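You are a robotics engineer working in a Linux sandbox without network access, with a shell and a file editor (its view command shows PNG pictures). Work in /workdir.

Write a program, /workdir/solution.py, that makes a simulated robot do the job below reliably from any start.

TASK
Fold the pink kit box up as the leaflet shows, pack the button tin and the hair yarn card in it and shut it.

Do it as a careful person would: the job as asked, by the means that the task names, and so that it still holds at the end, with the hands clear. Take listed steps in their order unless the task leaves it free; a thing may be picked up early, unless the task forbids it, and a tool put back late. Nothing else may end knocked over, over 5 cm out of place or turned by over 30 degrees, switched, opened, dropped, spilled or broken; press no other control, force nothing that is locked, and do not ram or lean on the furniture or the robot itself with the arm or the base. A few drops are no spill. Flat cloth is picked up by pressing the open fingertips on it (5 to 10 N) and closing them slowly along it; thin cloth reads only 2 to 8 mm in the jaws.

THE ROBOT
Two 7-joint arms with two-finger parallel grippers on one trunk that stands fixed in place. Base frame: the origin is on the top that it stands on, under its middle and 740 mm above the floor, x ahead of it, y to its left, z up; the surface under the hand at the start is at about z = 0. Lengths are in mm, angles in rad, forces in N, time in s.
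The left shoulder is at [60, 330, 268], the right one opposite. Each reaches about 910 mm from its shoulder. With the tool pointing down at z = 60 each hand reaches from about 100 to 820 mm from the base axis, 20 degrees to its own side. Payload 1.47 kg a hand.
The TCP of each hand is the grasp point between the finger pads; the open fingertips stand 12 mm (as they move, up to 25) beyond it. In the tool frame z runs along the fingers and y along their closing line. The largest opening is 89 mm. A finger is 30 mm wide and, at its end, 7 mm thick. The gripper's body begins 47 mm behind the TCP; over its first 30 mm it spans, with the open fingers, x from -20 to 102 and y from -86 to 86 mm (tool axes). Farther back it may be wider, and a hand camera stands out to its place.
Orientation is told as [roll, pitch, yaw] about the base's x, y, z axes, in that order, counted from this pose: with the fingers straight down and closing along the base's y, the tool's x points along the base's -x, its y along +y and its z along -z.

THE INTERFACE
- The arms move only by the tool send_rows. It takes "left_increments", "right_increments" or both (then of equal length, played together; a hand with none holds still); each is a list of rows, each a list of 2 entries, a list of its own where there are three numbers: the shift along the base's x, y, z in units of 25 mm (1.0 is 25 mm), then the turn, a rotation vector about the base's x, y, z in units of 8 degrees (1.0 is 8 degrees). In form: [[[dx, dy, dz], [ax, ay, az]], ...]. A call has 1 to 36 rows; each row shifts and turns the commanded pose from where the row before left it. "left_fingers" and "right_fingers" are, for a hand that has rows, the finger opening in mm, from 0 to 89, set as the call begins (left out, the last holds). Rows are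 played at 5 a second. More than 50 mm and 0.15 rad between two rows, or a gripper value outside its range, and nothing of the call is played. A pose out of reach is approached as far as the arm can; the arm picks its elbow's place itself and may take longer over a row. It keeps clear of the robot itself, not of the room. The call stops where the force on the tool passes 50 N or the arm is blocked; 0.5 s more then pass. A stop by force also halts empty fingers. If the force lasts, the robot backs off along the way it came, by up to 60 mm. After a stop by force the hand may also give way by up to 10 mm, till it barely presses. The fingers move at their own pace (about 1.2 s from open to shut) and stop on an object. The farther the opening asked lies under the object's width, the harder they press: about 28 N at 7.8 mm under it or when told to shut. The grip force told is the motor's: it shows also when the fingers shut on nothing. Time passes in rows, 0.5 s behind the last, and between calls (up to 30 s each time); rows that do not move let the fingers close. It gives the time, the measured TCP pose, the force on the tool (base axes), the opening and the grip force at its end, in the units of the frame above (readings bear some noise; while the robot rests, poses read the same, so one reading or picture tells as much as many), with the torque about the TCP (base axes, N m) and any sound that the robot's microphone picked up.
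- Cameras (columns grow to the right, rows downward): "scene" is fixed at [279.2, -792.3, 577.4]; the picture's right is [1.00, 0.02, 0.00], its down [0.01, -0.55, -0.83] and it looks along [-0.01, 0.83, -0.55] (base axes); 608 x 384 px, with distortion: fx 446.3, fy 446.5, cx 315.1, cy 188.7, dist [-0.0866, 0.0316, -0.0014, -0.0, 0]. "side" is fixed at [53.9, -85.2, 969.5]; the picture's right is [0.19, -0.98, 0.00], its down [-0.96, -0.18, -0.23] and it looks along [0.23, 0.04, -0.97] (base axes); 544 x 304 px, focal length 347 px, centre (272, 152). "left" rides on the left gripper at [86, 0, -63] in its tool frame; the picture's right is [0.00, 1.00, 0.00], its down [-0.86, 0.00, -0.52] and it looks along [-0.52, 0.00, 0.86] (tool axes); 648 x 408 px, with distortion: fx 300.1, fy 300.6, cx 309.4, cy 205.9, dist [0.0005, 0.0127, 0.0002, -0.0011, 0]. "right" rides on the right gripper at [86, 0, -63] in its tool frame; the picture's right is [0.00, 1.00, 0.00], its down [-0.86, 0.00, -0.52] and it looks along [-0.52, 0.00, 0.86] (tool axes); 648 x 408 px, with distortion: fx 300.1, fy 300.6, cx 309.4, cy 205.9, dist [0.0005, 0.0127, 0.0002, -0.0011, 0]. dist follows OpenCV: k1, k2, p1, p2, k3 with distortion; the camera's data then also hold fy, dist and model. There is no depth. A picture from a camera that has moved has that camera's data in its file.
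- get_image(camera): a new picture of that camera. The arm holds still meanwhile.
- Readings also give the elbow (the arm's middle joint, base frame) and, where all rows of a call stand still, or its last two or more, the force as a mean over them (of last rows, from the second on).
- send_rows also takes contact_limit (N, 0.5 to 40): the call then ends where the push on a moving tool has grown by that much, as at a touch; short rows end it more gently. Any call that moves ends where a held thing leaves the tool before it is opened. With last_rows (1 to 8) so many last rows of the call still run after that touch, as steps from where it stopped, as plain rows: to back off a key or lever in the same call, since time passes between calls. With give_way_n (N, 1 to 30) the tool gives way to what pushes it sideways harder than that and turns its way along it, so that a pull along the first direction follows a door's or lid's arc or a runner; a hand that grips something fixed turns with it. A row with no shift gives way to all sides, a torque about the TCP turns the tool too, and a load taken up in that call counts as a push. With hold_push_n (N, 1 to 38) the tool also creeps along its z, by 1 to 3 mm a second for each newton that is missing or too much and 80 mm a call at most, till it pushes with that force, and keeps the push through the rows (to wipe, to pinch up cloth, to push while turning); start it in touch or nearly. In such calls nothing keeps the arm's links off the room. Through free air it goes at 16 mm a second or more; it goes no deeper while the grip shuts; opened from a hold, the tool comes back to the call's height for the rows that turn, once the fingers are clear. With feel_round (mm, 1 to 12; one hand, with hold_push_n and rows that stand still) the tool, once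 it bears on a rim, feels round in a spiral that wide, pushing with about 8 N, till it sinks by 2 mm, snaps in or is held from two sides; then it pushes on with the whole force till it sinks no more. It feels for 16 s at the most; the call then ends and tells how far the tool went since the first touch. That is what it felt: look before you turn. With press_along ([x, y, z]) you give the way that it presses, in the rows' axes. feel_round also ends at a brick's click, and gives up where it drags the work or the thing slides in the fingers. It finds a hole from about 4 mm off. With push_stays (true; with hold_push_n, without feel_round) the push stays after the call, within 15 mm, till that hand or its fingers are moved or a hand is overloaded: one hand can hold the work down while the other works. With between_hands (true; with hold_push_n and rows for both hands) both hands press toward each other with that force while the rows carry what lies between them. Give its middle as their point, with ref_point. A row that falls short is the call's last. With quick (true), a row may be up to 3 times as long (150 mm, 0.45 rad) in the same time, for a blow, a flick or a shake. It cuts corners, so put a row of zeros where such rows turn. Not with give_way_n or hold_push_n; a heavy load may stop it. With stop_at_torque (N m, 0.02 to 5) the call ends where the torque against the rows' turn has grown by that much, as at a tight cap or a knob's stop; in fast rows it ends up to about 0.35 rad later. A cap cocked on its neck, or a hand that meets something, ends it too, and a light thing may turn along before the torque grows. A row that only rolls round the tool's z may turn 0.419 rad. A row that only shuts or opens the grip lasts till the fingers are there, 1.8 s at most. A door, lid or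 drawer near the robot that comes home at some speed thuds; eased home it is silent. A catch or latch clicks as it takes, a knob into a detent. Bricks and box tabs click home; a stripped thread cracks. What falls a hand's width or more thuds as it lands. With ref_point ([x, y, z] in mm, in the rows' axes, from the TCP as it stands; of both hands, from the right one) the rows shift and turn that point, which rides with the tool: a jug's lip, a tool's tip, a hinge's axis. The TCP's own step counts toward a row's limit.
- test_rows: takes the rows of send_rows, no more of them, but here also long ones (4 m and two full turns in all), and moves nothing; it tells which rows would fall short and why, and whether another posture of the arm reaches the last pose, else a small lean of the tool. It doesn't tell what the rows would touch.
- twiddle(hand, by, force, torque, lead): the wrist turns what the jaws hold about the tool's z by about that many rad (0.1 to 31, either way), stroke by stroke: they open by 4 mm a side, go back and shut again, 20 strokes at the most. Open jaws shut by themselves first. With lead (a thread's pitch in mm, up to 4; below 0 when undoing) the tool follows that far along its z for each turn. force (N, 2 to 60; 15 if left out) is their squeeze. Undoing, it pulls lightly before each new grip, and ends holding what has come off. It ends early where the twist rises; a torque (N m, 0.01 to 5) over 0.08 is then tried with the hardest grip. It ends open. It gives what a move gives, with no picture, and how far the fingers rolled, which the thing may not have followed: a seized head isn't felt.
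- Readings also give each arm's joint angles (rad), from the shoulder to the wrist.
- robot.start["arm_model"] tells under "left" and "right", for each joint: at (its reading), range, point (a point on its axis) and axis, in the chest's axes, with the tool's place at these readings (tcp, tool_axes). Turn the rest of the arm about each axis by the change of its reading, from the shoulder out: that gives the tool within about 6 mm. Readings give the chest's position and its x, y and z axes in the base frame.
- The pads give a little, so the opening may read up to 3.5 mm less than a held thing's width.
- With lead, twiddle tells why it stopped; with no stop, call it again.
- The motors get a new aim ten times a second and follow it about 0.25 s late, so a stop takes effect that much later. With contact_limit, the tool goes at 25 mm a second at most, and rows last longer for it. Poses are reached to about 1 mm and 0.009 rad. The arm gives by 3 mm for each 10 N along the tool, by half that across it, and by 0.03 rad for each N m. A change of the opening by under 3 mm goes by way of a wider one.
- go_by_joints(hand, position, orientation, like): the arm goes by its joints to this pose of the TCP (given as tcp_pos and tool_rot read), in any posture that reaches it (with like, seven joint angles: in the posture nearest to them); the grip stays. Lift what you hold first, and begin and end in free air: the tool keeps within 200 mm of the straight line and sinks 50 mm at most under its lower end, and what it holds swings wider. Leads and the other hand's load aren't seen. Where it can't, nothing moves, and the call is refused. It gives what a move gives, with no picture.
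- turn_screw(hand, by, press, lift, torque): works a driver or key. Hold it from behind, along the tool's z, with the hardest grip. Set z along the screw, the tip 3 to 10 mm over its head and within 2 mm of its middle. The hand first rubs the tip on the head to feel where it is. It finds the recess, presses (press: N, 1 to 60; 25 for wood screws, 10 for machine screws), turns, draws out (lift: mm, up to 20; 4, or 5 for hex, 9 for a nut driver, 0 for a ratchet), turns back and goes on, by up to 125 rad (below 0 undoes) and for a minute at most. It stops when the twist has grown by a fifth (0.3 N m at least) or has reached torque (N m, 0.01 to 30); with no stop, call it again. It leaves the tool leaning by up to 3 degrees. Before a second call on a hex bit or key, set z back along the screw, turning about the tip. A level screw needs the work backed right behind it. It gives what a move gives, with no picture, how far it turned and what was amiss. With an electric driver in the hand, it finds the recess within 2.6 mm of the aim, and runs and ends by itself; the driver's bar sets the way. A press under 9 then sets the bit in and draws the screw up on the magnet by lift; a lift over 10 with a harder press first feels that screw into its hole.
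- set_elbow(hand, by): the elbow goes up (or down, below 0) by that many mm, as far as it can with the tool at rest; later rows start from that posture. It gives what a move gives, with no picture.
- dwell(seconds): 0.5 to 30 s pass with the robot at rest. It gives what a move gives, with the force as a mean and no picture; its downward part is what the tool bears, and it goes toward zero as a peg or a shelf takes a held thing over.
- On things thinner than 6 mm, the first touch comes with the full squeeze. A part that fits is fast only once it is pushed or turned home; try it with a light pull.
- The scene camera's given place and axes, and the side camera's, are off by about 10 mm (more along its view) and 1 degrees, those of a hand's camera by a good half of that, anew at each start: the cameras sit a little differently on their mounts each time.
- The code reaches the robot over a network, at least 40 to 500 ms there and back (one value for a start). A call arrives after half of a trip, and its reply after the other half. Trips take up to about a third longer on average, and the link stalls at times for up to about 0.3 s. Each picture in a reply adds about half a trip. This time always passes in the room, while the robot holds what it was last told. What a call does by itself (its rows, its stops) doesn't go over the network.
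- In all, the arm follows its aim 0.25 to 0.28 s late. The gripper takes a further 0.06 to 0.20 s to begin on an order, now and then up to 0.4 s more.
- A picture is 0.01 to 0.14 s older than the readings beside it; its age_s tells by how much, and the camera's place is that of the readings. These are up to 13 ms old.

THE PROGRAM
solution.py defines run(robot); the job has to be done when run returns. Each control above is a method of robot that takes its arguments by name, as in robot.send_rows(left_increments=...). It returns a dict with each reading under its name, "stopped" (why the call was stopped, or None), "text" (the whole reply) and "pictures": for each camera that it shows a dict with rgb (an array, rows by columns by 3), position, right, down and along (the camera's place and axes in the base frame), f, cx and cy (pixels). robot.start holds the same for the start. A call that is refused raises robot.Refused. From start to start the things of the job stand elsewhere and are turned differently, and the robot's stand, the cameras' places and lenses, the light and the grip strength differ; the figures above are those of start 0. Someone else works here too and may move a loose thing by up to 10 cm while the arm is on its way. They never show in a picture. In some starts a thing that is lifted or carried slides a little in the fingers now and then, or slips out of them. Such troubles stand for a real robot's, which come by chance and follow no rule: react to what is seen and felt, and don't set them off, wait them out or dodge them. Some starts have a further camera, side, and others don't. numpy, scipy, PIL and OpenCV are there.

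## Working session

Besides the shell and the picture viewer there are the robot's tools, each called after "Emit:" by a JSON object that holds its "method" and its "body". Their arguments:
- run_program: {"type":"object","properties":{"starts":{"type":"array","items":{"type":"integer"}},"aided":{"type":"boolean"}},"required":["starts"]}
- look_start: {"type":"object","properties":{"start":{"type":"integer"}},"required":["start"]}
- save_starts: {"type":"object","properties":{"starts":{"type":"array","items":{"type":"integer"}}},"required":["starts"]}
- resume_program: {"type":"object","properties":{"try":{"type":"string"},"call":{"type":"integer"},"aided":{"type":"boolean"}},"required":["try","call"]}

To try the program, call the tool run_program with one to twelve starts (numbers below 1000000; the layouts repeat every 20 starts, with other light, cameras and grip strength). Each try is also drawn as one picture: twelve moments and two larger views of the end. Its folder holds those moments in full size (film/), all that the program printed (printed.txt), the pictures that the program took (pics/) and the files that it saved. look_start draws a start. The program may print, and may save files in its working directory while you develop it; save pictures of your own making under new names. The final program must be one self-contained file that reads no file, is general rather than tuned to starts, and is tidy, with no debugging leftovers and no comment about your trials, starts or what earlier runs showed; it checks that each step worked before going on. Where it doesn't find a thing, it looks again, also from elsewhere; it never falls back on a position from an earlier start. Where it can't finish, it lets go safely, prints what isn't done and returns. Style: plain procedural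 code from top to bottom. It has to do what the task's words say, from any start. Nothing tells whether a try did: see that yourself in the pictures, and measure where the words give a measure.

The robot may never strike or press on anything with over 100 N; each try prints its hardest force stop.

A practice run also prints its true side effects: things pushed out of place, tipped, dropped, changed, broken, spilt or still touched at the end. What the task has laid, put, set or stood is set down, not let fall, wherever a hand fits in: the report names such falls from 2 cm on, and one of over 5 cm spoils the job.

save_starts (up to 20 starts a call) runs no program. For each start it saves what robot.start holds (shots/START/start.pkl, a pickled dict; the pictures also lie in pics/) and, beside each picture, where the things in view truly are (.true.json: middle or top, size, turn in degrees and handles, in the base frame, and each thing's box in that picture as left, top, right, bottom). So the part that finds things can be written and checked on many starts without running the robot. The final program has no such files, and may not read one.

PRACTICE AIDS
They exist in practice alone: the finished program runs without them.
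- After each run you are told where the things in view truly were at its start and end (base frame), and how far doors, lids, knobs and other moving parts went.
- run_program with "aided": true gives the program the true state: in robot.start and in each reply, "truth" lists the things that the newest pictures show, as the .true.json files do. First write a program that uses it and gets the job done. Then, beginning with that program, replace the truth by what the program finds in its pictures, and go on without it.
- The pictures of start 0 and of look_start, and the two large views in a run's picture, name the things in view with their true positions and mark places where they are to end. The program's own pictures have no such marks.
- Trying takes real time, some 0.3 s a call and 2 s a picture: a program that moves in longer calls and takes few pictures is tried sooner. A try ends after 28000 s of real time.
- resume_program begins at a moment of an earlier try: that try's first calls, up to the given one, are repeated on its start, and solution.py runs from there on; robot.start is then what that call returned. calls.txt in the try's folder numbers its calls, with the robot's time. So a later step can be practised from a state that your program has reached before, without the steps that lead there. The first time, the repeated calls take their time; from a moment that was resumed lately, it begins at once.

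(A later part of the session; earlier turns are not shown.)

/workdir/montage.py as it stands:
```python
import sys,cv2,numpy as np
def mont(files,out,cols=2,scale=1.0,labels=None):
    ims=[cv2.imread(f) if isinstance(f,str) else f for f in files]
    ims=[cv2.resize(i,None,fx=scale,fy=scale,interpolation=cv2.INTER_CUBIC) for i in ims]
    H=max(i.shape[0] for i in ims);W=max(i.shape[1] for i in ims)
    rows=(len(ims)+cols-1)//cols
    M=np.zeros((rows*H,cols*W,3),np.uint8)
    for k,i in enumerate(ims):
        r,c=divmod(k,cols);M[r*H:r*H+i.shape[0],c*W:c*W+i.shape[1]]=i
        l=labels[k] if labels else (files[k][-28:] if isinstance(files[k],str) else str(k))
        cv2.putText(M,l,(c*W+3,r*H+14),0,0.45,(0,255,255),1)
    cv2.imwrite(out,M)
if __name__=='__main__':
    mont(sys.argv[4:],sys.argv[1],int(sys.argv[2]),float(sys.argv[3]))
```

View /workdir/v/a.png

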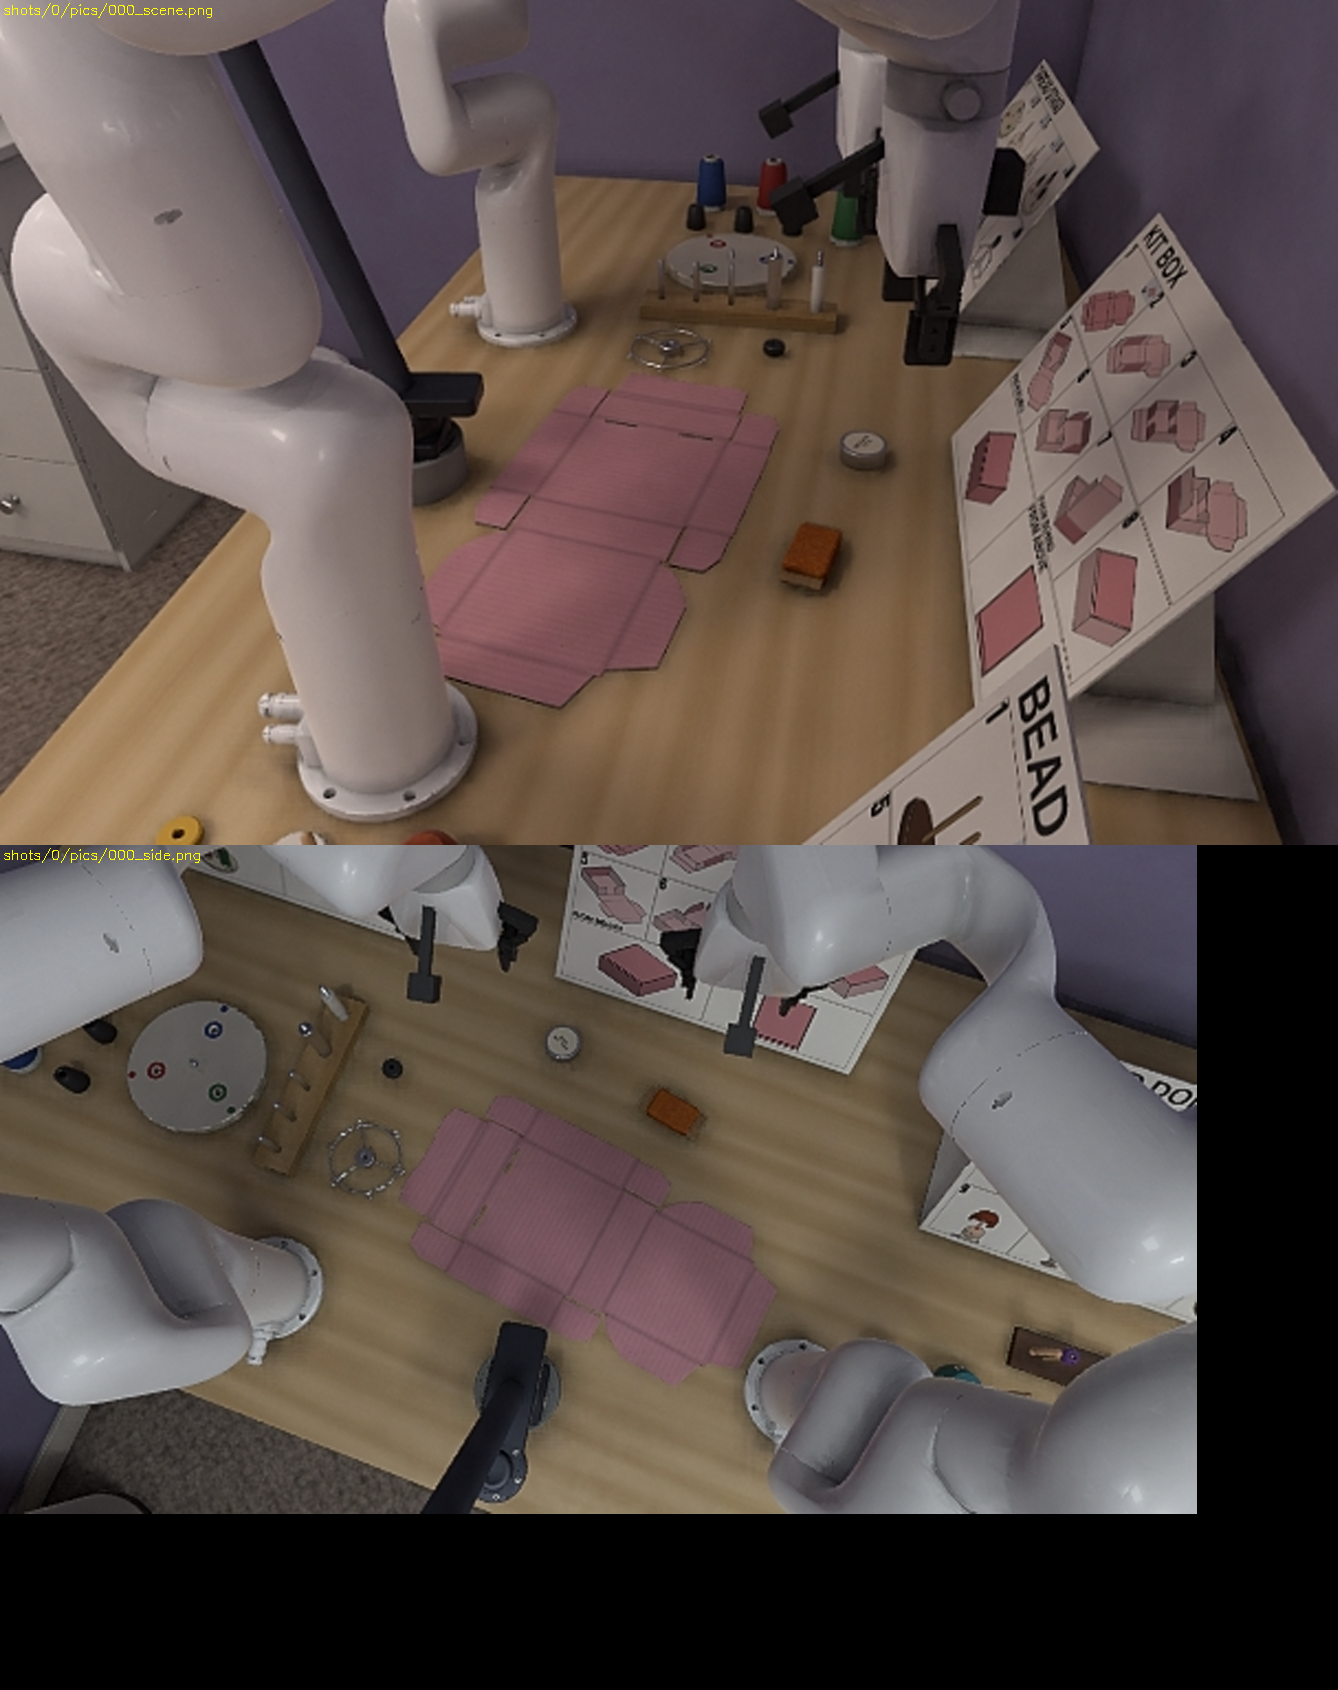

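View /workdir/v/b.png

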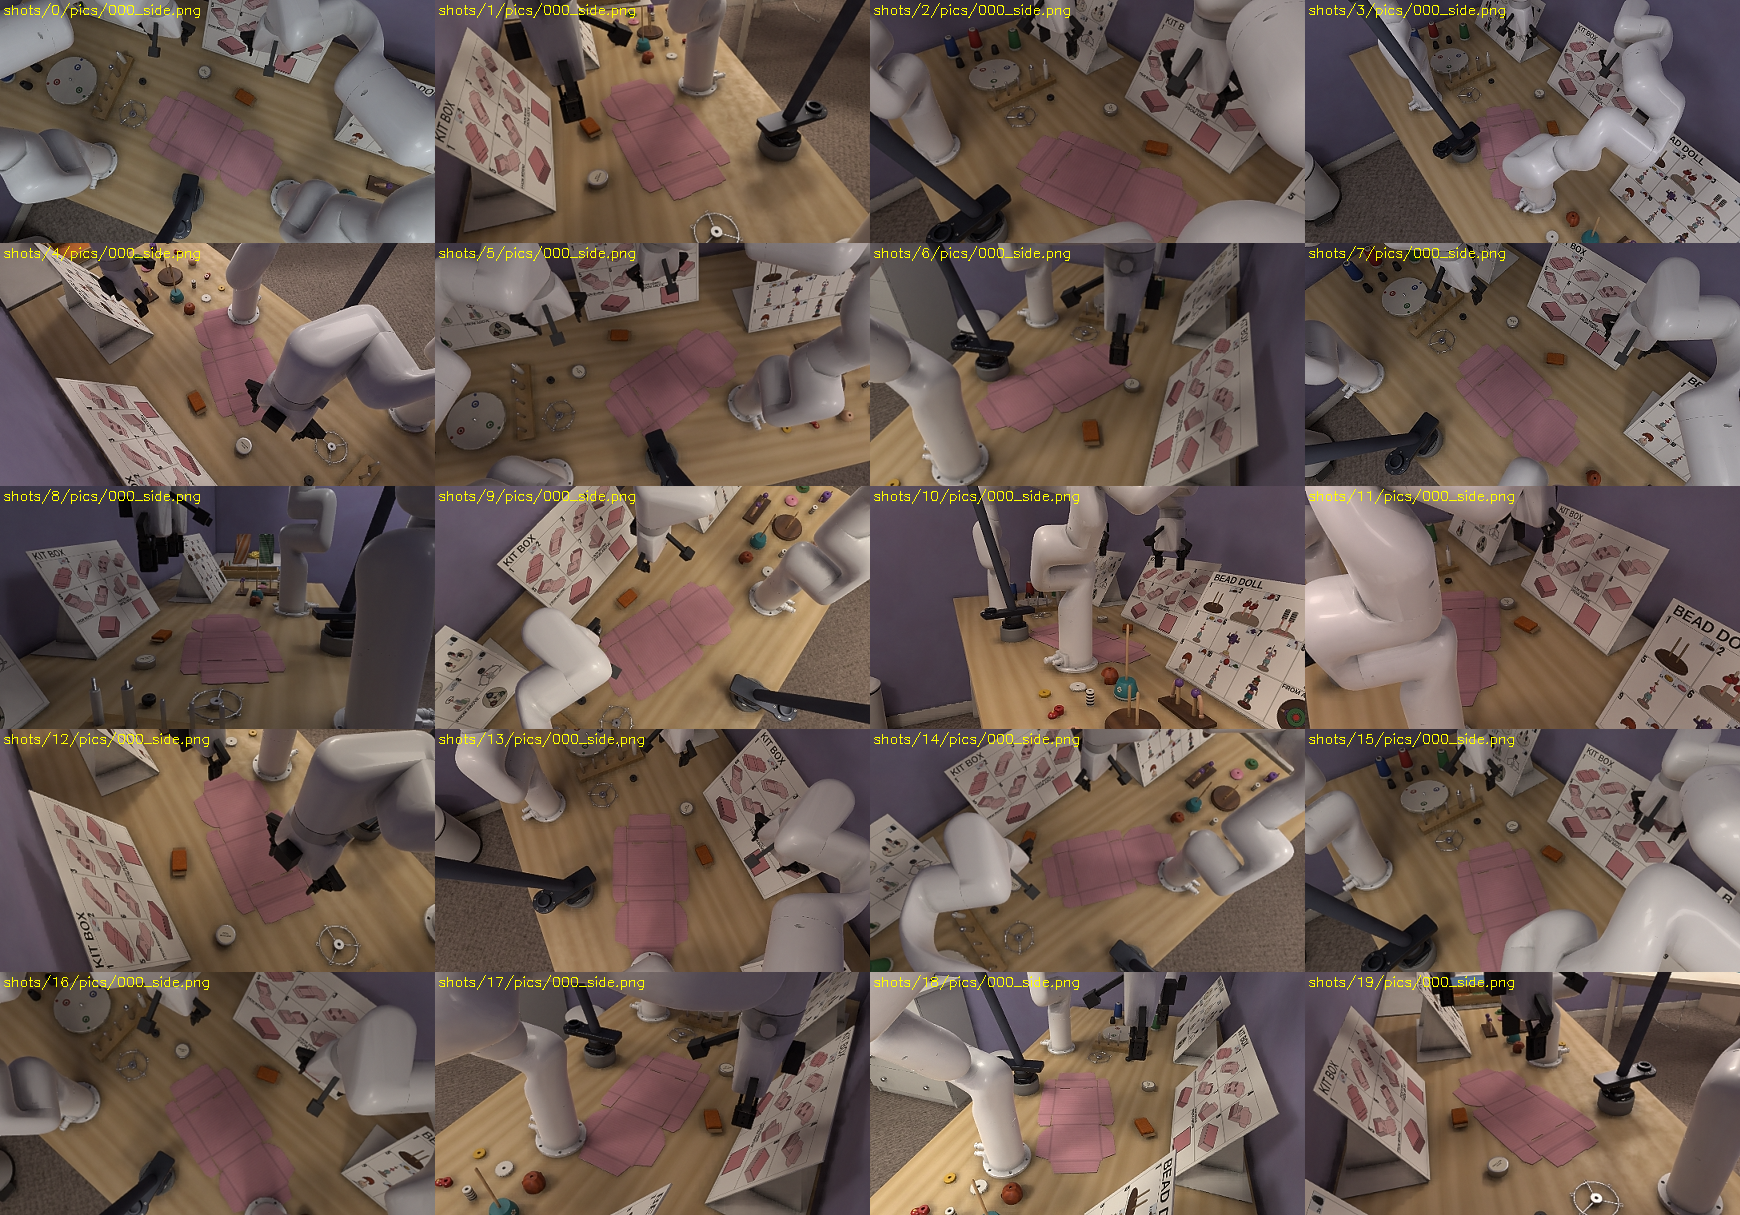

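```bash
cd /workdir; python3 - <<'E'
import json,pickle,glob,numpy as np,collections
A=collections.defaultdict(list)
for s in range(20):
    T={}
    for f in glob.glob(f'shots/{s}/pics/*.true.json'):
        for t in json.load(open(f))['things']: T[t['name']]=t
    b=T['pink kit box'];c=np.array(T['pink kit box inside']['top'],float);c[2]=0;y=np.radians(b['yaw'])
    c=np.array(b['centre'],float);c[2]=0
    R=np.array([[np.cos(y),-np.sin(y),0],[np.sin(y),np.cos(y),0],[0,0,1]])
    for n,t in T.items():
        if n.startswith('pink'):
            for k in ['centre','top','pivot']:
                if k in t: A[n,k].append(R.T@(np.array(t[k])-c))
            if 'handles' in t: A[n,'h'].append(R.T@(np.array(t['handles'][0])-c))
            if 'axis' in t: A[n,'axis'].append(R.T@np.array(t['axis']))
            if 'shut_open' in t: A[n,'so'].append(np.array(t['shut_open']))
for k in sorted(A): print(k,len(A[k]),np.mean(A[k],0).round(1),np.std(A[k],0).round(1))
E
cat shots/4/pics/000_scene.true.json | python3 -c "
import json,sys
for t in json.load(sys.stdin)['things']: print(t)"
python3 montage.py v/b.png 4 0.75 $(for i in $(seq 0 19); do echo shots/$i/pics/000_scene.png; done)
```

```text
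('pink kit box', 'centre') 20 [0. 0. 2.] [0. 0. 0.]
('pink kit box back wall', 'axis') 7 [1. 0. 0.] [0. 0. 0.]
('pink kit box back wall', 'centre') 7 [ -0.2 100.4   2. ] [0.6 0.5 0. ]
('pink kit box back wall', 'pivot') 7 [ 0.  76.7  2. ] [0.5 0.5 0. ]
('pink kit box back wall', 'so') 7 [90.  0.] [0. 0.]
('pink kit box front wall', 'axis') 14 [-1.  0.  0.] [0. 0. 0.]
('pink kit box front wall', 'centre') 14 [  -0.2 -100.4    2. ] [0.8 0.3 0. ]
('pink kit box front wall', 'pivot') 14 [ -0.2 -76.7   2. ] [0.5 0.4 0. ]
('pink kit box front wall', 'so') 14 [90.  0.] [0. 0.]
('pink kit box inner wall', 'axis') 13 [-1.  0.  0.] [0. 0. 0.]
('pink kit box inner wall', 'centre') 13 [  -0.3 -153.7    2. ] [0.9 0.4 0. ]
('pink kit box inner wall', 'h') 13 [  -0.4 -168.7    2. ] [1.1 0.4 0. ]
('pink kit box inner wall', 'pivot') 13 [  -0.2 -130.5    2. ] [0.9 0.3 0. ]
('pink kit box inner wall', 'so') 13 [90.  0.] [0. 0.]
('pink kit box inside', 'top') 20 [-0.1  1.7  3. ] [0.4 0.4 0. ]
('pink kit box left back ear', 'axis') 16 [ 1. -0.  0.] [0. 0. 0.]
('pink kit box left back ear', 'centre') 16 [-99.7  99.8   2. ] [0.5 0.6 0. ]
('pink kit box left back ear', 'h') 16 [-90.1 119.8   2. ] [0.5 0.6 0. ]
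('pink kit box left back ear', 'pivot') 16 [-100.7   73.4    2. ] [0.5 0.5 0. ]
('pink kit box left back ear', 'so') 16 [90.  0.] [0. 0.]
('pink kit box left front ear', 'axis') 20 [-1.  0.  0.] [0. 0. 0.]
('pink kit box left front ear', 'centre') 20 [-100.3 -102.4    2. ] [0.8 0.6 0. ]
('pink kit box left front ear', 'h') 20 [ -90.6 -125.     2. ] [0.9 0.6 0. ]
('pink kit box left front ear', 'pivot') 20 [-101.   -73.1    2. ] [0.6 0.6 0. ]
('pink kit box left front ear', 'so') 20 [90.  0.] [0. 0.]
('pink kit box left lid wing', 'axis') 16 [0. 1. 0.] [0. 0. 0.]
('pink kit box left lid wing', 'centre') 16 [-89.6 198.4   2. ] [0.7 0.7 0. ]
('pink kit box left lid wing', 'h') 16 [-102.7  209.     2. ] [0.9 0.7 0. ]
('pink kit box left lid wing', 'pivot') 16 [-71.9 195.5   2. ] [0.8 0.3 0. ]
('pink kit box left lid wing', 'so') 16 [90.  0.] [0. 0.]
('pink kit box left side', 'axis') 16 [0. 1. 0.] [0. 0. 0.]
('pink kit box left side', 'centre') 16 [-1.004e+02  1.000e-01  2.000e+00] [0.4 0.5 0. ]
('pink kit box left side', 'pivot') 16 [-76.5   0.1   2. ] [0.3 0.5 0. ]
('pink kit box left side', 'so') 16 [90.  0.] [0. 0.]
('pink kit box lid', 'axis') 9 [ 1. -0.  0.] [0. 0. 0.]
('pink kit box lid', 'centre') 9 [  0.  195.3   2. ] [0.9 0.4 0. ]
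('pink kit box lid', 'pivot') 9 [  0.  123.7   2. ] [0.8 0.4 0. ]
('pink kit box lid', 'so') 9 [90.  0.] [0. 0.]
('pink kit box lid flap', 'axis') 7 [ 1. -0.  0.] [0. 0. 0.]
('pink kit box lid flap', 'centre') 7 [  0.5 285.6   2. ] [1.4 0.4 0. ]
('pink kit box lid flap', 'h') 7 [  0.4 297.7   2. ] [1.4 0.4 0. ]
('pink kit box lid flap', 'pivot') 7 [  0.4 266.7   2. ] [1.2 0.5 0. ]
('pink kit box lid flap', 'so') 7 [90.  0.] [0. 0.]
('pink kit box right front ear', 'axis') 7 [-1.  0.  0.] [0. 0. 0.]
('pink kit box right front ear', 'centre') 7 [  99.6 -102.8    2. ] [0.7 0.5 0. ]
('pink kit box right front ear', 'h') 7 [  95.3 -125.5    2. ] [0.7 0.5 0. ]
('pink kit box right front ear', 'pivot') 7 [100.4 -73.5   2. ] [0.6 0.5 0. ]
('pink kit box right front ear', 'so') 7 [90.  0.] [0. 0.]
('pink kit box wall top', 'axis') 14 [-1.  0.  0.] [0. 0. 0.]
('pink kit box wall top', 'centre') 14 [  -0.2 -127.2    2. ] [0.9 0.3 0. ]
('pink kit box wall top', 'pivot') 14 [  -0.2 -123.6    2. ] [0.9 0.3 0. ]
('pink kit box wall top', 'so') 14 [90.  0.] [0. 0.]
{'name': 'pink kit box', 'centre': [281.0, -170.0, 2.0], 'size': [153.0, 153.0, 3.0], 'yaw': 146.0, 'tilt': 0, 'foot_top_z': [0.0, 3.0], 'box': [280, 231, 382, 313]}
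{'name': 'button tin', 'centre': [481.0, -16.0, 10.0], 'size': [49.0, 49.0, 19.0], 'yaw': -95.0, 'tilt': 0, 'foot_top_z': [0.0, 19.0], 'box': [180, 245, 207, 271]}
{'name': 'pink kit box inside', 'top': [280.0, -171.0, 3.0], 'size': [126.0, 116.0], 'yaw': 146.0}
{'name': 'hair yarn card', 'centre': [463.0, -220.0, 10.0], 'size': [85.0, 40.0, 19.0], 'yaw': -112.0, 'tilt': 0, 'foot_top_z': [0.0, 19.0], 'box': [255, 193, 299, 218]}
{'name': 'pink kit box inner wall', 'centre': [366.0, -42.0, 2.0], 'handles': [[374.0, -29.0, 2.0]], 'moves': 'turns', 'axis': [0.83, -0.56, 0.0], 'pivot': [353.0, -61.0, 2.0], 'now': 0.0, 'shut_open': [90.0, 0.0], 'box': [228, 253, 265, 322]}
{'name': 'bead doll leaflet', 'centre': [423.0, -750.0, 133.0], 'size': [420.0, 193.0, 265.0], 'yaw': -99.0, 'tilt': 0, 'foot_top_z': [0.0, 265.0], 'box': [348, -14, 506, 159]}
{'name': 'pink kit box left lid wing', 'centre': [245.0, -384.0, 2.0], 'handles': [[250.0, -400.0, 2.0]], 'moves': 'turns', 'axis': [-0.56, -0.83, 0.0], 'pivot': [232.0, -372.0, 2.0], 'now': 0.0, 'shut_open': [90.0, 0.0], 'box': [381, 205, 441, 228]}
{'name': 'thumb nut', 'centre': [440.0, 184.0, 8.0], 'size': [27.0, 27.0, 16.0], 'yaw': -99.0, 'tilt': 0, 'foot_top_z': [0.0, 16.0], 'box': [103, 332, 122, 350]}
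{'name': 'pink kit box wall top', 'centre': [351.0, -64.0, 2.0], 'moves': 'turns', 'axis': [0.83, -0.56, 0.0], 'pivot': [349.0, -67.0, 2.0], 'now': -0.0, 'shut_open': [90.0, 0.0], 'box': [252, 252, 269, 318]}
{'name': 'pink kit box left back ear', 'centre': [308.0, -308.0, 2.0], 'handles': [[289.0, -319.0, 2.0]], 'moves': 'turns', 'axis': [-0.83, 0.56, 0.0], 'pivot': [323.0, -286.0, 2.0], 'now': 0.0, 'shut_open': [90.0, 0.0], 'box': [347, 213, 379, 231]}
{'name': 'doll wig', 'centre': [185.0, -505.0, 17.0], 'size': [48.0, 47.0, 34.0], 'yaw': -124.0, 'tilt': 0, 'foot_top_z': [0.0, 34.0], 'box': [454, 187, 478, 205]}
{'name': 'pink kit box front wall', 'centre': [336.0, -86.0, 2.0], 'moves': 'turns', 'axis': [0.83, -0.56, 0.0], 'pivot': [323.0, -106.0, 2.0], 'now': -0.0, 'shut_open': [90.0, 0.0], 'box': [255, 246, 296, 320]}
{'name': 'pink kit box left front ear', 'centre': [421.0, -140.0, 2.0], 'handles': [[425.0, -116.0, 2.0]], 'moves': 'turns', 'axis': [0.83, -0.56, 0.0], 'pivot': [405.0, -165.0, 2.0], 'now': -0.0, 'shut_open': [90.0, 0.0], 'box': [248, 229, 280, 251]}
{'name': 'doll arm', 'centre': [232.0, -685.0, 40.0], 'size': [37.0, 20.0, 54.0], 'yaw': 81.0, 'tilt': 2, 'foot_top_z': [13.0, 68.0]}
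{'name': 'white mast rod', 'centre': [499.0, 266.0, 53.0], 'size': [17.0, 17.0, 96.0], 'yaw': -99.0, 'tilt': 0, 'foot_top_z': [5.0, 101.0]}
{'name': 'thick mast rod', 'centre': [445.0, 275.0, 54.0], 'size': [19.0, 19.0, 97.0], 'yaw': -99.0, 'tilt': 0, 'foot_top_z': [5.0, 102.0]}
```

View /workdir/v/b.png

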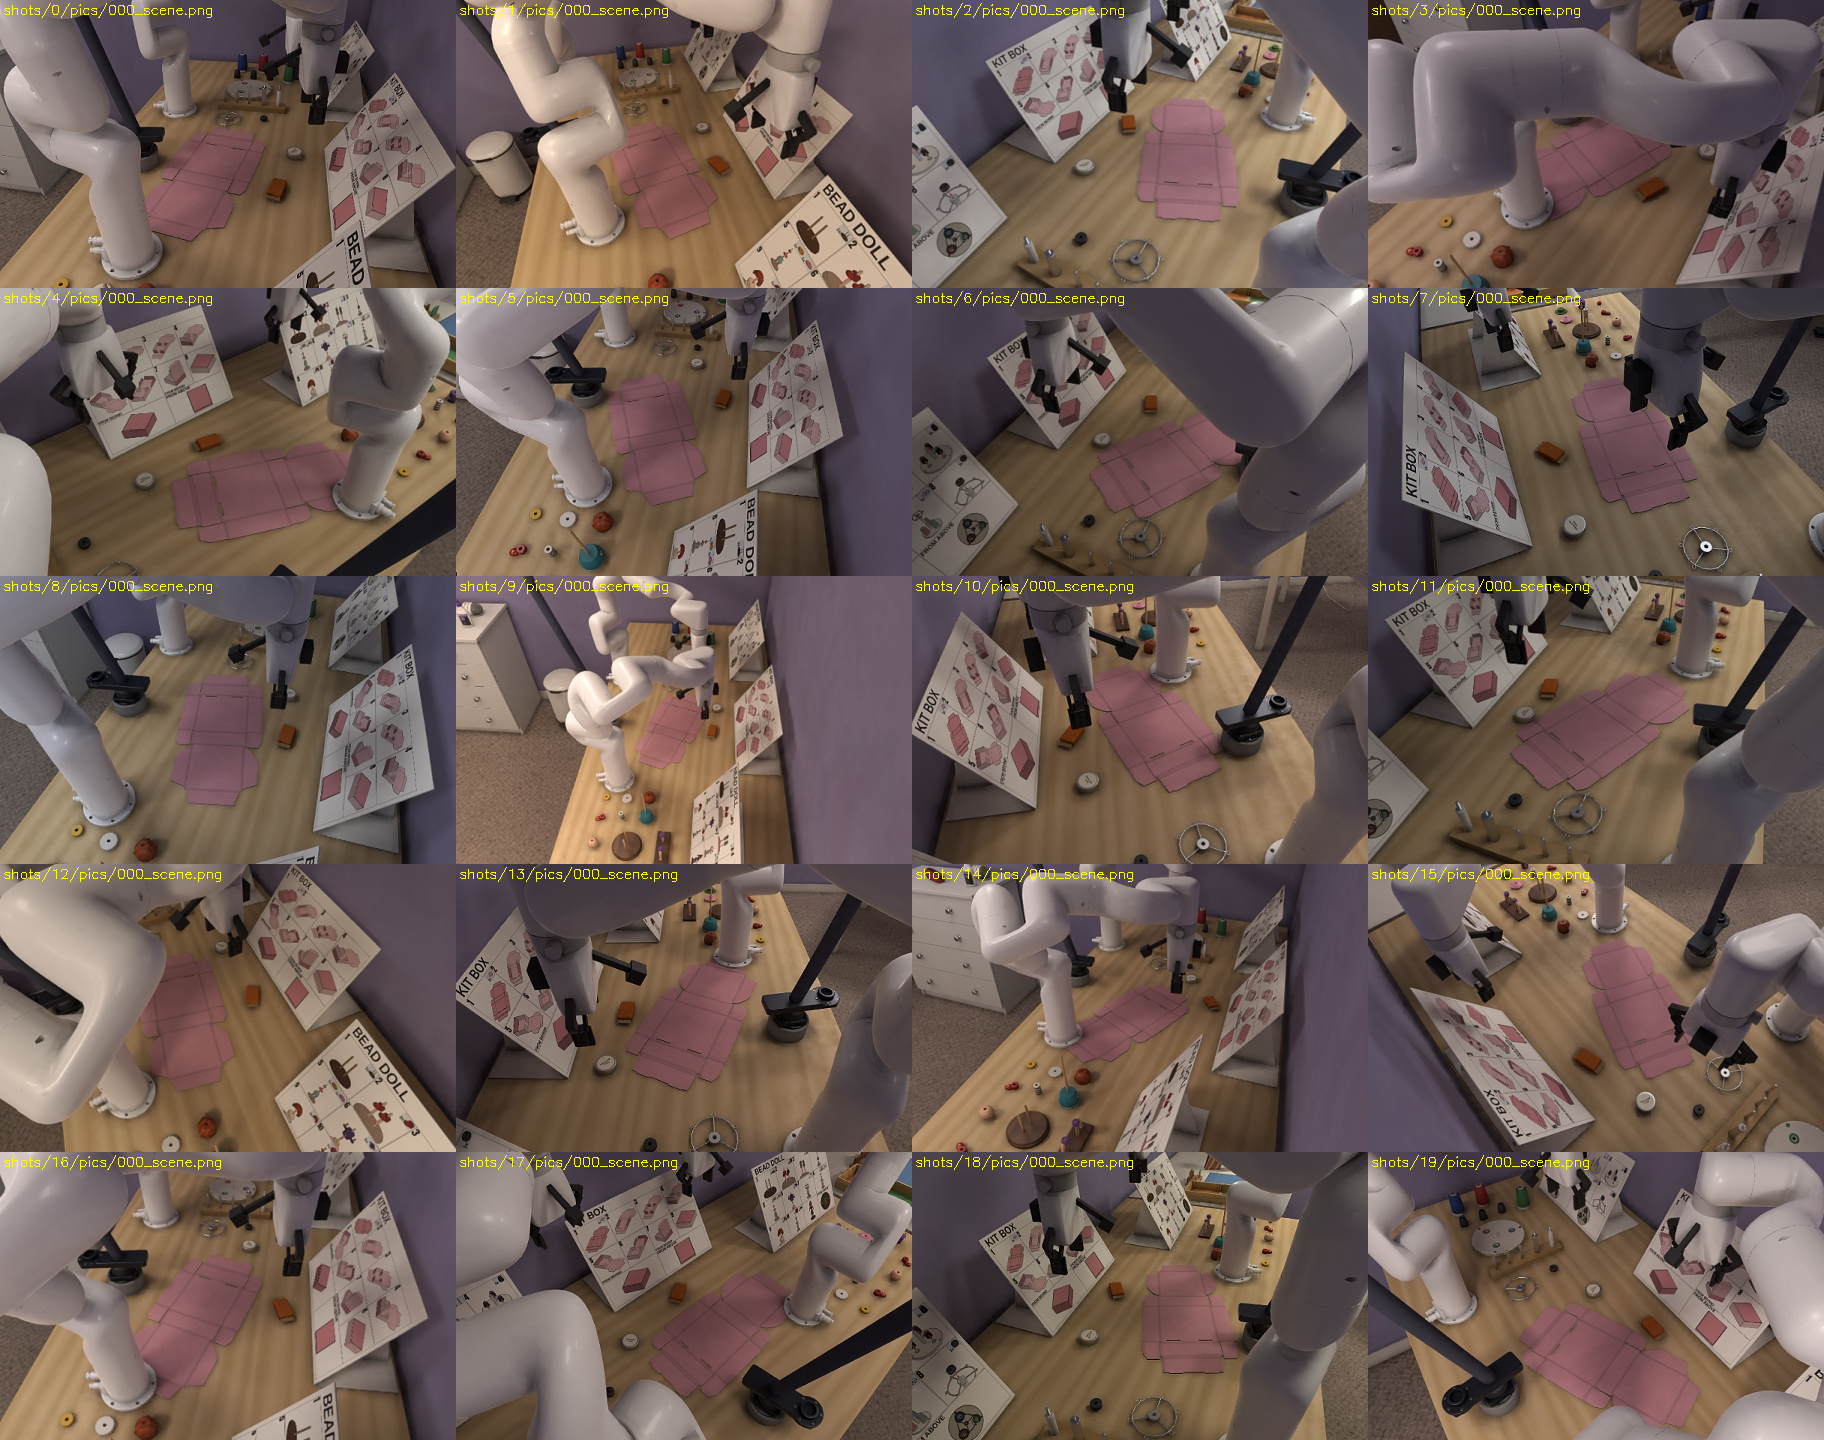

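```bash
cd /workdir; mkdir -p dev; cat > dev/lib.py <<'E'
import numpy as np
import cv2
from scipy.spatial.transform import Rotation

DOWN = np.diag([-1.0, 1.0, -1.0])
HANDS = ("left", "right")
S = {}


def rot(axis, deg):
    axis = np.asarray(axis, float)
    return Rotation.from_rotvec(axis / np.linalg.norm(axis) * np.radians(deg)).as_matrix()


def rx(d): return rot([1, 0, 0], d)
def ry(d): return rot([0, 1, 0], d)
def rz(d): return rot([0, 0, 1], d)


def measured(hand):
    r = S["last"]
    return (np.array(r[hand + "_tcp_pos"], float),
            Rotation.from_euler("xyz", r[hand + "_tool_rot"]).as_matrix() @ DOWN)


def begin(robot):
    S["robot"] = robot
    S["last"] = robot.start
    S["aim"] = {h: measured(h) for h in HANDS}


def between(a, b, t):
    v = Rotation.from_matrix(b[1] @ a[1].T).as_rotvec()
    return a[0] + (b[0] - a[0]) * t, Rotation.from_rotvec(v * t).as_matrix() @ a[1]


def steps(a, b, step, turn):
    ang = np.degrees(Rotation.from_matrix(b[1] @ a[1].T).magnitude())
    return max(1, int(np.ceil(max(np.linalg.norm(b[0] - a[0]) / step, ang / turn) - 1e-6)))


def row(a, b):
    return [((b[0] - a[0]) / 25).tolist(),
            (np.degrees(Rotation.from_matrix(b[1] @ a[1].T).as_rotvec()) / 8).tolist()]


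def move(left=None, right=None, step=30, turn=7, lf=None, rf=None, **options):
    paths = {h: p if isinstance(p, list) else [p] for h, p in (("left", left), ("right", right)) if p is not None}
    fingers = {h: f for h, f in (("left", lf), ("right", rf)) if f is not None}
    for h in fingers:
        paths.setdefault(h, [S["aim"][h]])
    count = max(len(p) for p in paths.values())
    poses = {h: [S["aim"][h]] for h in paths}
    for k in range(count):
        ends = {h: (poses[h][-1], p[min(k, len(p) - 1)]) for h, p in paths.items()}
        ends = {h: (a, (np.array(b[0], float), b[1])) for h, (a, b) in ends.items()}
        n = max(steps(a, b, step, turn) for a, b in ends.values())
        for h, (a, b) in ends.items():
            poses[h] += [between(a, b, (i + 1) / n) for i in range(n)]
    total = len(next(iter(poses.values()))) - 1
    for i in range(0, total, 36):
        j = min(total, i + 36)
        args = dict(options)
        for h, p in poses.items():
            args[h + "_increments"] = [row(p[k], p[k + 1]) for k in range(i, j)]
            if h in fingers:
                args[h + "_fingers"] = float(fingers[h])
        r = S["last"] = S["robot"].send_rows(**args)
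        for h, p in poses.items():
            S["aim"][h] = measured(h) if r["stopped"] else p[j]
        if r["stopped"]:
            break
    return r


def picture(cam):
    return S["robot"].get_image(camera=cam)["pictures"][cam]
E
cat > dev/e1.py <<'E'
def run(robot):
    begin(robot)
    r=move(right=([500,-135,265], rz(-9)@ry(-23)@DOWN))
    print(r['text']); print(r.keys(), r['pictures'].keys() if r.get('pictures') else None)
    print(S['aim']['right'],measured('right'))
    picture('right')
    for dy in (-100,100):
        r=move(right=([545+dy*0.15,-145+dy,245], rz(-9)@ry(-23)@DOWN), left=([400,330,300],DOWN))
        picture('right')
    r=move(right=([300,-100,260], ry(31)@DOWN), left=([400,330,300],DOWN))
    print(r['text'])
    picture('right')
    r=move(right=([270,-180,130], ry(31)@DOWN))
    picture('right')
    r=move(right=([330,-300,260], DOWN))
    r=move(left=([330,90,130], ry(31)@DOWN))
    picture('left')
    r=move(left=([350,130,200], rz(0)@DOWN), right=([350,-130,200], rz(90)@ry(-50)@DOWN),lf=0)
    print(r['text'])
    picture('right');picture('scene')
    r=move(lf=89);r=move(lf=89)
    picture('right')
    r=move(left=([350,130,200], rz(-90)@DOWN))
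    picture('right');picture('scene')
    r=move(lf=30);r=move(lf=30)
    picture('right')
    r=move(lf=0);r=move(lf=0)
    picture('right');picture('left')
    print(r['text'])
E
cat dev/lib.py dev/e1.py > solution.py
```

```text
(no output)
```

Emit:
{"method": "run_program", "body": {"starts": [0], "aided": true}}

```text
start 0: the program ran to its end; ended at 36 s after 29 calls; force stops 0; side effects: bd skirt is still touched; picture: runs/002_start0/film.png
truly, at the start (base frame, mm): pink kit box middle [216.0, 17.0, 2.0], turned 163.0 degrees; button tin middle [448.0, 39.0, 10.0], turned -126.0 degrees; pink kit box inside top [216.0, 15.0, 3.0], turned 163.0 degrees; hair yarn card middle [381.0, -122.0, 10.0], turned -110.0 degrees; kit box leaflet middle [607.0, -152.0, 133.0], turned -99.0 degrees; pink kit box left front ear middle [342.0, 85.0, 2.0], turned to -0.0 degrees (shut 90.0, open 0.0); thumb nut middle [370.0, 255.0, 8.0], turned -99.0 degrees; white mast rod middle [428.0, 337.0, 53.0], turned -99.0 degrees; thick mast rod middle [374.0, 345.0, 54.0], turned -99.0 degrees; pink kit box inner wall middle [261.0, 164.0, 2.0], turned to 0.0 degrees (shut 90.0, open 0.0); pink kit box wall top middle [253.0, 139.0, 2.0], turned to -0.0 degrees (shut 90.0, open 0.0); pink kit box left back ear middle [282.0, -108.0, 2.0], turned to 0.0 degrees (shut 90.0, open 0.0); pink kit box left side middle [312.0, -12.0, 2.0], turned to -0.0 degrees (shut 90.0, open 0.0); pink kit box front wall middle [246.0, 113.0, 2.0], turned to -0.0 degrees (shut 90.0, open 0.0); spool pin middle [320.0, 354.0, 40.0], turned -99.0 degrees; pink kit box left lid wing middle [244.0, -199.0, 2.0], turned to 0.0 degrees (shut 90.0, open 0.0)
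truly, at the end (base frame, mm): pink kit box middle [216.0, 17.0, 2.0], turned 163.0 degrees; button tin middle [448.0, 39.0, 10.0], turned -126.0 degrees; pink kit box inside top [216.0, 15.0, 3.0], turned 163.0 degrees; hair yarn card middle [381.0, -122.0, 10.0], turned -110.0 degrees; pink kit box left front ear middle [342.0, 85.0, 2.0], turned to -0.0 degrees (shut 90.0, open 0.0); pink kit box wall top middle [253.0, 139.0, 2.0], turned to -0.0 degrees (shut 90.0, open 0.0); pink kit box inner wall middle [261.0, 164.0, 2.0], turned to 0.0 degrees (shut 90.0, open 0.0); pink kit box front wall middle [246.0, 113.0, 2.0], turned to -0.0 degrees (shut 90.0, open 0.0); thumb nut middle [370.0, 255.0, 8.0], turned -99.0 degrees; pink kit box left side middle [312.0, -12.0, 2.0], turned to -0.0 degrees (shut 90.0, open 0.0); pink kit box left back ear middle [282.0, -108.0, 2.0], turned to 0.0 degrees (shut 90.0, open 0.0); pink kit box left lid wing middle [244.0, -199.0, 2.0], turned to 0.0 degrees (shut 90.0, open 0.0); thread guide ring middle [244.0, 260.0, 6.0], turned -99.0 degrees; thick mast rod middle [374.0, 345.0, 54.0], turned -99.0 degrees; pink kit box right front ear middle [151.0, 144.0, 2.0], turned to -0.0 degrees (shut 90.0, open 0.0); white mast rod middle [428.0, 337.0, 53.0], turned -99.0 degrees
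truly, parts that move: pink kit box left front ear turns from 90 (shut) to 0 (open) degrees: -0 at the start, -0 to -0 on the way, -0 at the end; pink kit box inner wall turns from 90 (shut) to 0 (open) degrees: 0 at the start, 0 to 0 on the way, 0 at the end; pink kit box wall top turns from 90 (shut) to 0 (open) degrees: -0 at the start, -0 to -0 on the way, -0 at the end; pink kit box left back ear turns from 90 (shut) to 0 (open) degrees: 0 at the start, 0 to 0 on the way, 0 at the end; pink kit box left side turns from 90 (shut) to 0 (open) degrees: -0 at the start, -0 to -0 on the way, -0 at the end; pink kit box front wall turns from 90 (shut) to 0 (open) degrees: -0 at the start, -0 to -0 on the way, -0 at the end; pink kit box left lid wing turns from 90 (shut) to 0 (open) degrees: 0 at the start, 0 to 0 on the way, 0 at the end; pink kit box back wall turns from 90 (shut) to 0 (open) degrees: -0 at the start, -0 to -0 on the way, -0 at the end
_width: 88.6
left_finger_force: 0.0
left_joint angles: [0.6, -0.546, -0.473, 2.272, -0.244, 1.372, -2.906]
left_elbow: [-19.4, 410.9, 543.8]
right_tcp_pos: [299.0, -99.5, 258.2]
right_tool_rot: [0.002, 0.538, 0.004]
right_wrist_force: [-0.1, 0.2, -1.0]
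right_moment: [0.03, -0.02, 0.01]
right_grip_width: 88.7
right_finger_force: 0.1
right_joint angles: [1.152, -0.14, -0.56, 2.087, 0.225, 1.62, -2.573]
right_elbow: [89.7, -337.0, 562.5]
left joints allow a turn about the tool's z of: [1.222, -6.283]
right joints allow a turn about the tool's z of: [5.585, -0.524]
chest position: [0.1, 0.0, 268.2]
chest axes: [[1.0, 0.0, 0.0], [0.0, 1.0, 0.0], [0.0, 0.0, 1.0]]
time: 20.4
left_tcp_pos: [345.9, 122.4, 185.6]
left_tool_rot: [0.002, 0.11, 0.002]
left_wrist_force: [-0.2, 0.8, -0.2]
left_moment: [0.0, 0.01, -0.03]
left_grip_width: 0.2
left_finger_force: 21.5
left_joint angles: [0.845, -0.279, -0.239, 2.433, -0.002, 1.07, -2.522]
left_elbow: [48.1, 362.6, 563.7]
right_tcp_pos: [344.1, -172.4, 215.4]
right_tool_rot: [0.175, -0.653, 1.061]
right_wrist_force: [1.0, -1.1, -0.4]
right_moment: [0.03, 0.03, -0.01]
right_grip_width: 88.7
right_finger_force: 0.0
right_joint angles: [1.573, -2.021, -1.134, 2.772, -1.227, 1.48, -3.063]
right_elbow: [109.4, -601.6, 160.6]
right hand out of reach, approached as far as the arm can: row 12 (row 12: joint 2, 7 at its end (1 is at the shoulder); short by 11.0 mm and 0.122 rad)
left joints allow a turn about the tool's z of: [0.524, -5.76]
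right joints allow a turn about the tool's z of: [6.283, 0.0]
chest position: [0.1, 0.0, 268.2]
chest axes: [[1.0, 0.0002, 0.0], [-0.0002, 1.0, 0.0], [0.0, 0.0, 1.0]]
time: 35.3
left_tcp_pos: [344.4, 123.0, 187.0]
left_tool_rot: [-0.004, 0.107, -1.569]
left_wrist_force: [-0.3, 0.0, -0.1]
left_mean force: [0.05, -0.09, -0.04]
left_moment: [-0.01, -0.01, -0.04]
left_grip_width: 0.0
left_finger_force: 22.3
left_joint angles: [2.389, -1.51, -1.086, 2.325, -1.168, 1.977, -3.06]
left_elbow: [302.2, 492.6, 312.5]
right_tcp_pos: [344.2, -172.6, 216.1]
right_tool_rot: [0.173, -0.651, 1.059]
right_wrist_force: [-0.7, -0.1, 0.3]
right_mean force: [0.14, -0.2, 0.31]
right_moment: [0.02, 0.03, -0.01]
right_grip_width: 88.7
right_finger_force: 0.1
right_joint angles: [1.573, -2.018, -1.131, 2.772, -1.225, 1.48, -3.061]
right_elbow: [106.6, -607.8, 163.3]
left joints allow a turn about the tool's z of: [0.0, -6.283]
chest position: [0.1, 0.0, 268.2]
chest axes: [[1.0, 0.0, 0.0], [0.0, 1.0, 0.0], [0.0, 0.0, 1.0]]
```

```bash
cd /workdir; ls runs/002_start0 runs/002_start0/pics | tr '\n' ' '; head -30 runs/002_start0/printed.txt; cat runs/002_start0/calls.txt | cut -c1-150 | head -12
```

```text
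runs/002_start0: calls.txt film film.png pics printed.txt solution.py  runs/002_start0/pics: 000_left.json 000_left.png 000_right.json 000_right.png 000_scene.json 000_scene.png 000_side.json 000_side.png 002_right.json 002_right.png 004_right.json 004_right.png 007_right.json 007_right.png 009_right.json 009_right.png 011_right.json 011_right.png 016_left.json 016_left.png 018_right.json 018_right.png 019_scene.json 019_scene.png 022_right.json 022_right.png 025_right.json 025_right.png 026_scene.json 026_scene.png 029_right.json 029_right.png 033_right.json 033_right.png 034_left.json 034_left.png time: 1.5
left_tcp_pos: [442.6, 135.1, 237.7]
left_tool_rot: [0.0, 0.0, 0.0]
left_wrist_force: [0.1, 0.7, -0.7]
left_moment: [0.01, -0.04, 0.01]
left_grip_width: 88.6
left_finger_force: 0.1
left_joint angles: [0.799, -0.147, -0.312, 2.164, -0.051, 1.117, -2.63]
left_elbow: [77.9, 338.4, 566.1]
right_tcp_pos: [500.1, -134.6, 266.7]
right_tool_rot: [0.004, -0.401, -0.161]
right_wrist_force: [0.2, -0.7, -0.5]
right_moment: [0.02, 0.01, 0.02]
right_grip_width: 88.7
right_finger_force: 0.1
right_joint angles: [1.073, -0.232, -0.532, 2.244, -0.503, 0.84, -2.157]
right_elbow: [71.7, -362.2, 562.4]
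right joints allow a turn about the tool's z of: [5.236, -1.222]
chest position: [0.1, 0.0, 268.2]
chest axes: [[1.0, 0.0, 0.0], [0.0, 1.0, 0.0], [0.0, 0.0, 1.0]]
dict_keys(['stopped', 'text', 'time', 'left_tcp_pos', 'left_tool_rot', 'left_wrist_force', 'left_moment', 'left_grip_width', 'left_finger_force', 'left_joint angles', 'left_elbow', 'right_tcp_pos', 'right_tool_rot', 'right_wrist_force', 'right_moment', 'right_grip_width', 'right_finger_force', 'right_joint angles', 'right_elbow', "right joints allow a turn about the tool's z of", 'chest position', 'chest axes', 'truth', 'pictures']) None
(array([ 500., -135.,  265.]), array([[-9.09171911e-01,  1.56434465e-01,  3.85920580e-01],
       [ 1.43998684e-01,  9.87688341e-01, -6.11238151e-02],
       [-3.90731128e-01,  3.46944695e-18, -9.20504853e-01]])) (array([ 500.1, -134.6,  266.7]), array([[-0.90876451,  0.15876291,  0.38592927],
       [ 0.14758851,  0.98730987, -0.05862471],
       [-0.39033921,  0.00368267, -0.92066375]]))
time: 9.2
left_tcp_pos: [399.7, 331.2, 301.7]
left_tool_rot: [0.0, 0.0, 0.0]
left_wrist_force: [0.3, 1.0, 0.1]
1 1.5 s send_rows
2 1.7 s get_image
3 3.9 s send_rows
4 4.2 s get_image
5 6.4 s send_rows
6 6.6 s get_image
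7 9.2 s send_rows
8 9.4 s get_image
9 11.5 s send_rows
10 11.7 s get_image
11 14.0 s send_rows
12 17.0 s send_rows
```

```bash
cd /workdir; P=runs/002_start0/pics; python3 - <<'E'
import cv2
from montage import mont
P='runs/002_start0/pics/'
ims=[cv2.imread(P+f'{n}_right.png')[::-1,::-1].copy() for n in ('002','004','007')]
mont(ims,'v/a.png',2,1.4)
mont([P+x+'.png' for x in ('009_right','011_right','016_left','018_right','022_right','025_right','029_right','033_right','034_left')],'v/b.png',3,1.0)
E
```

```text
(no output)
```

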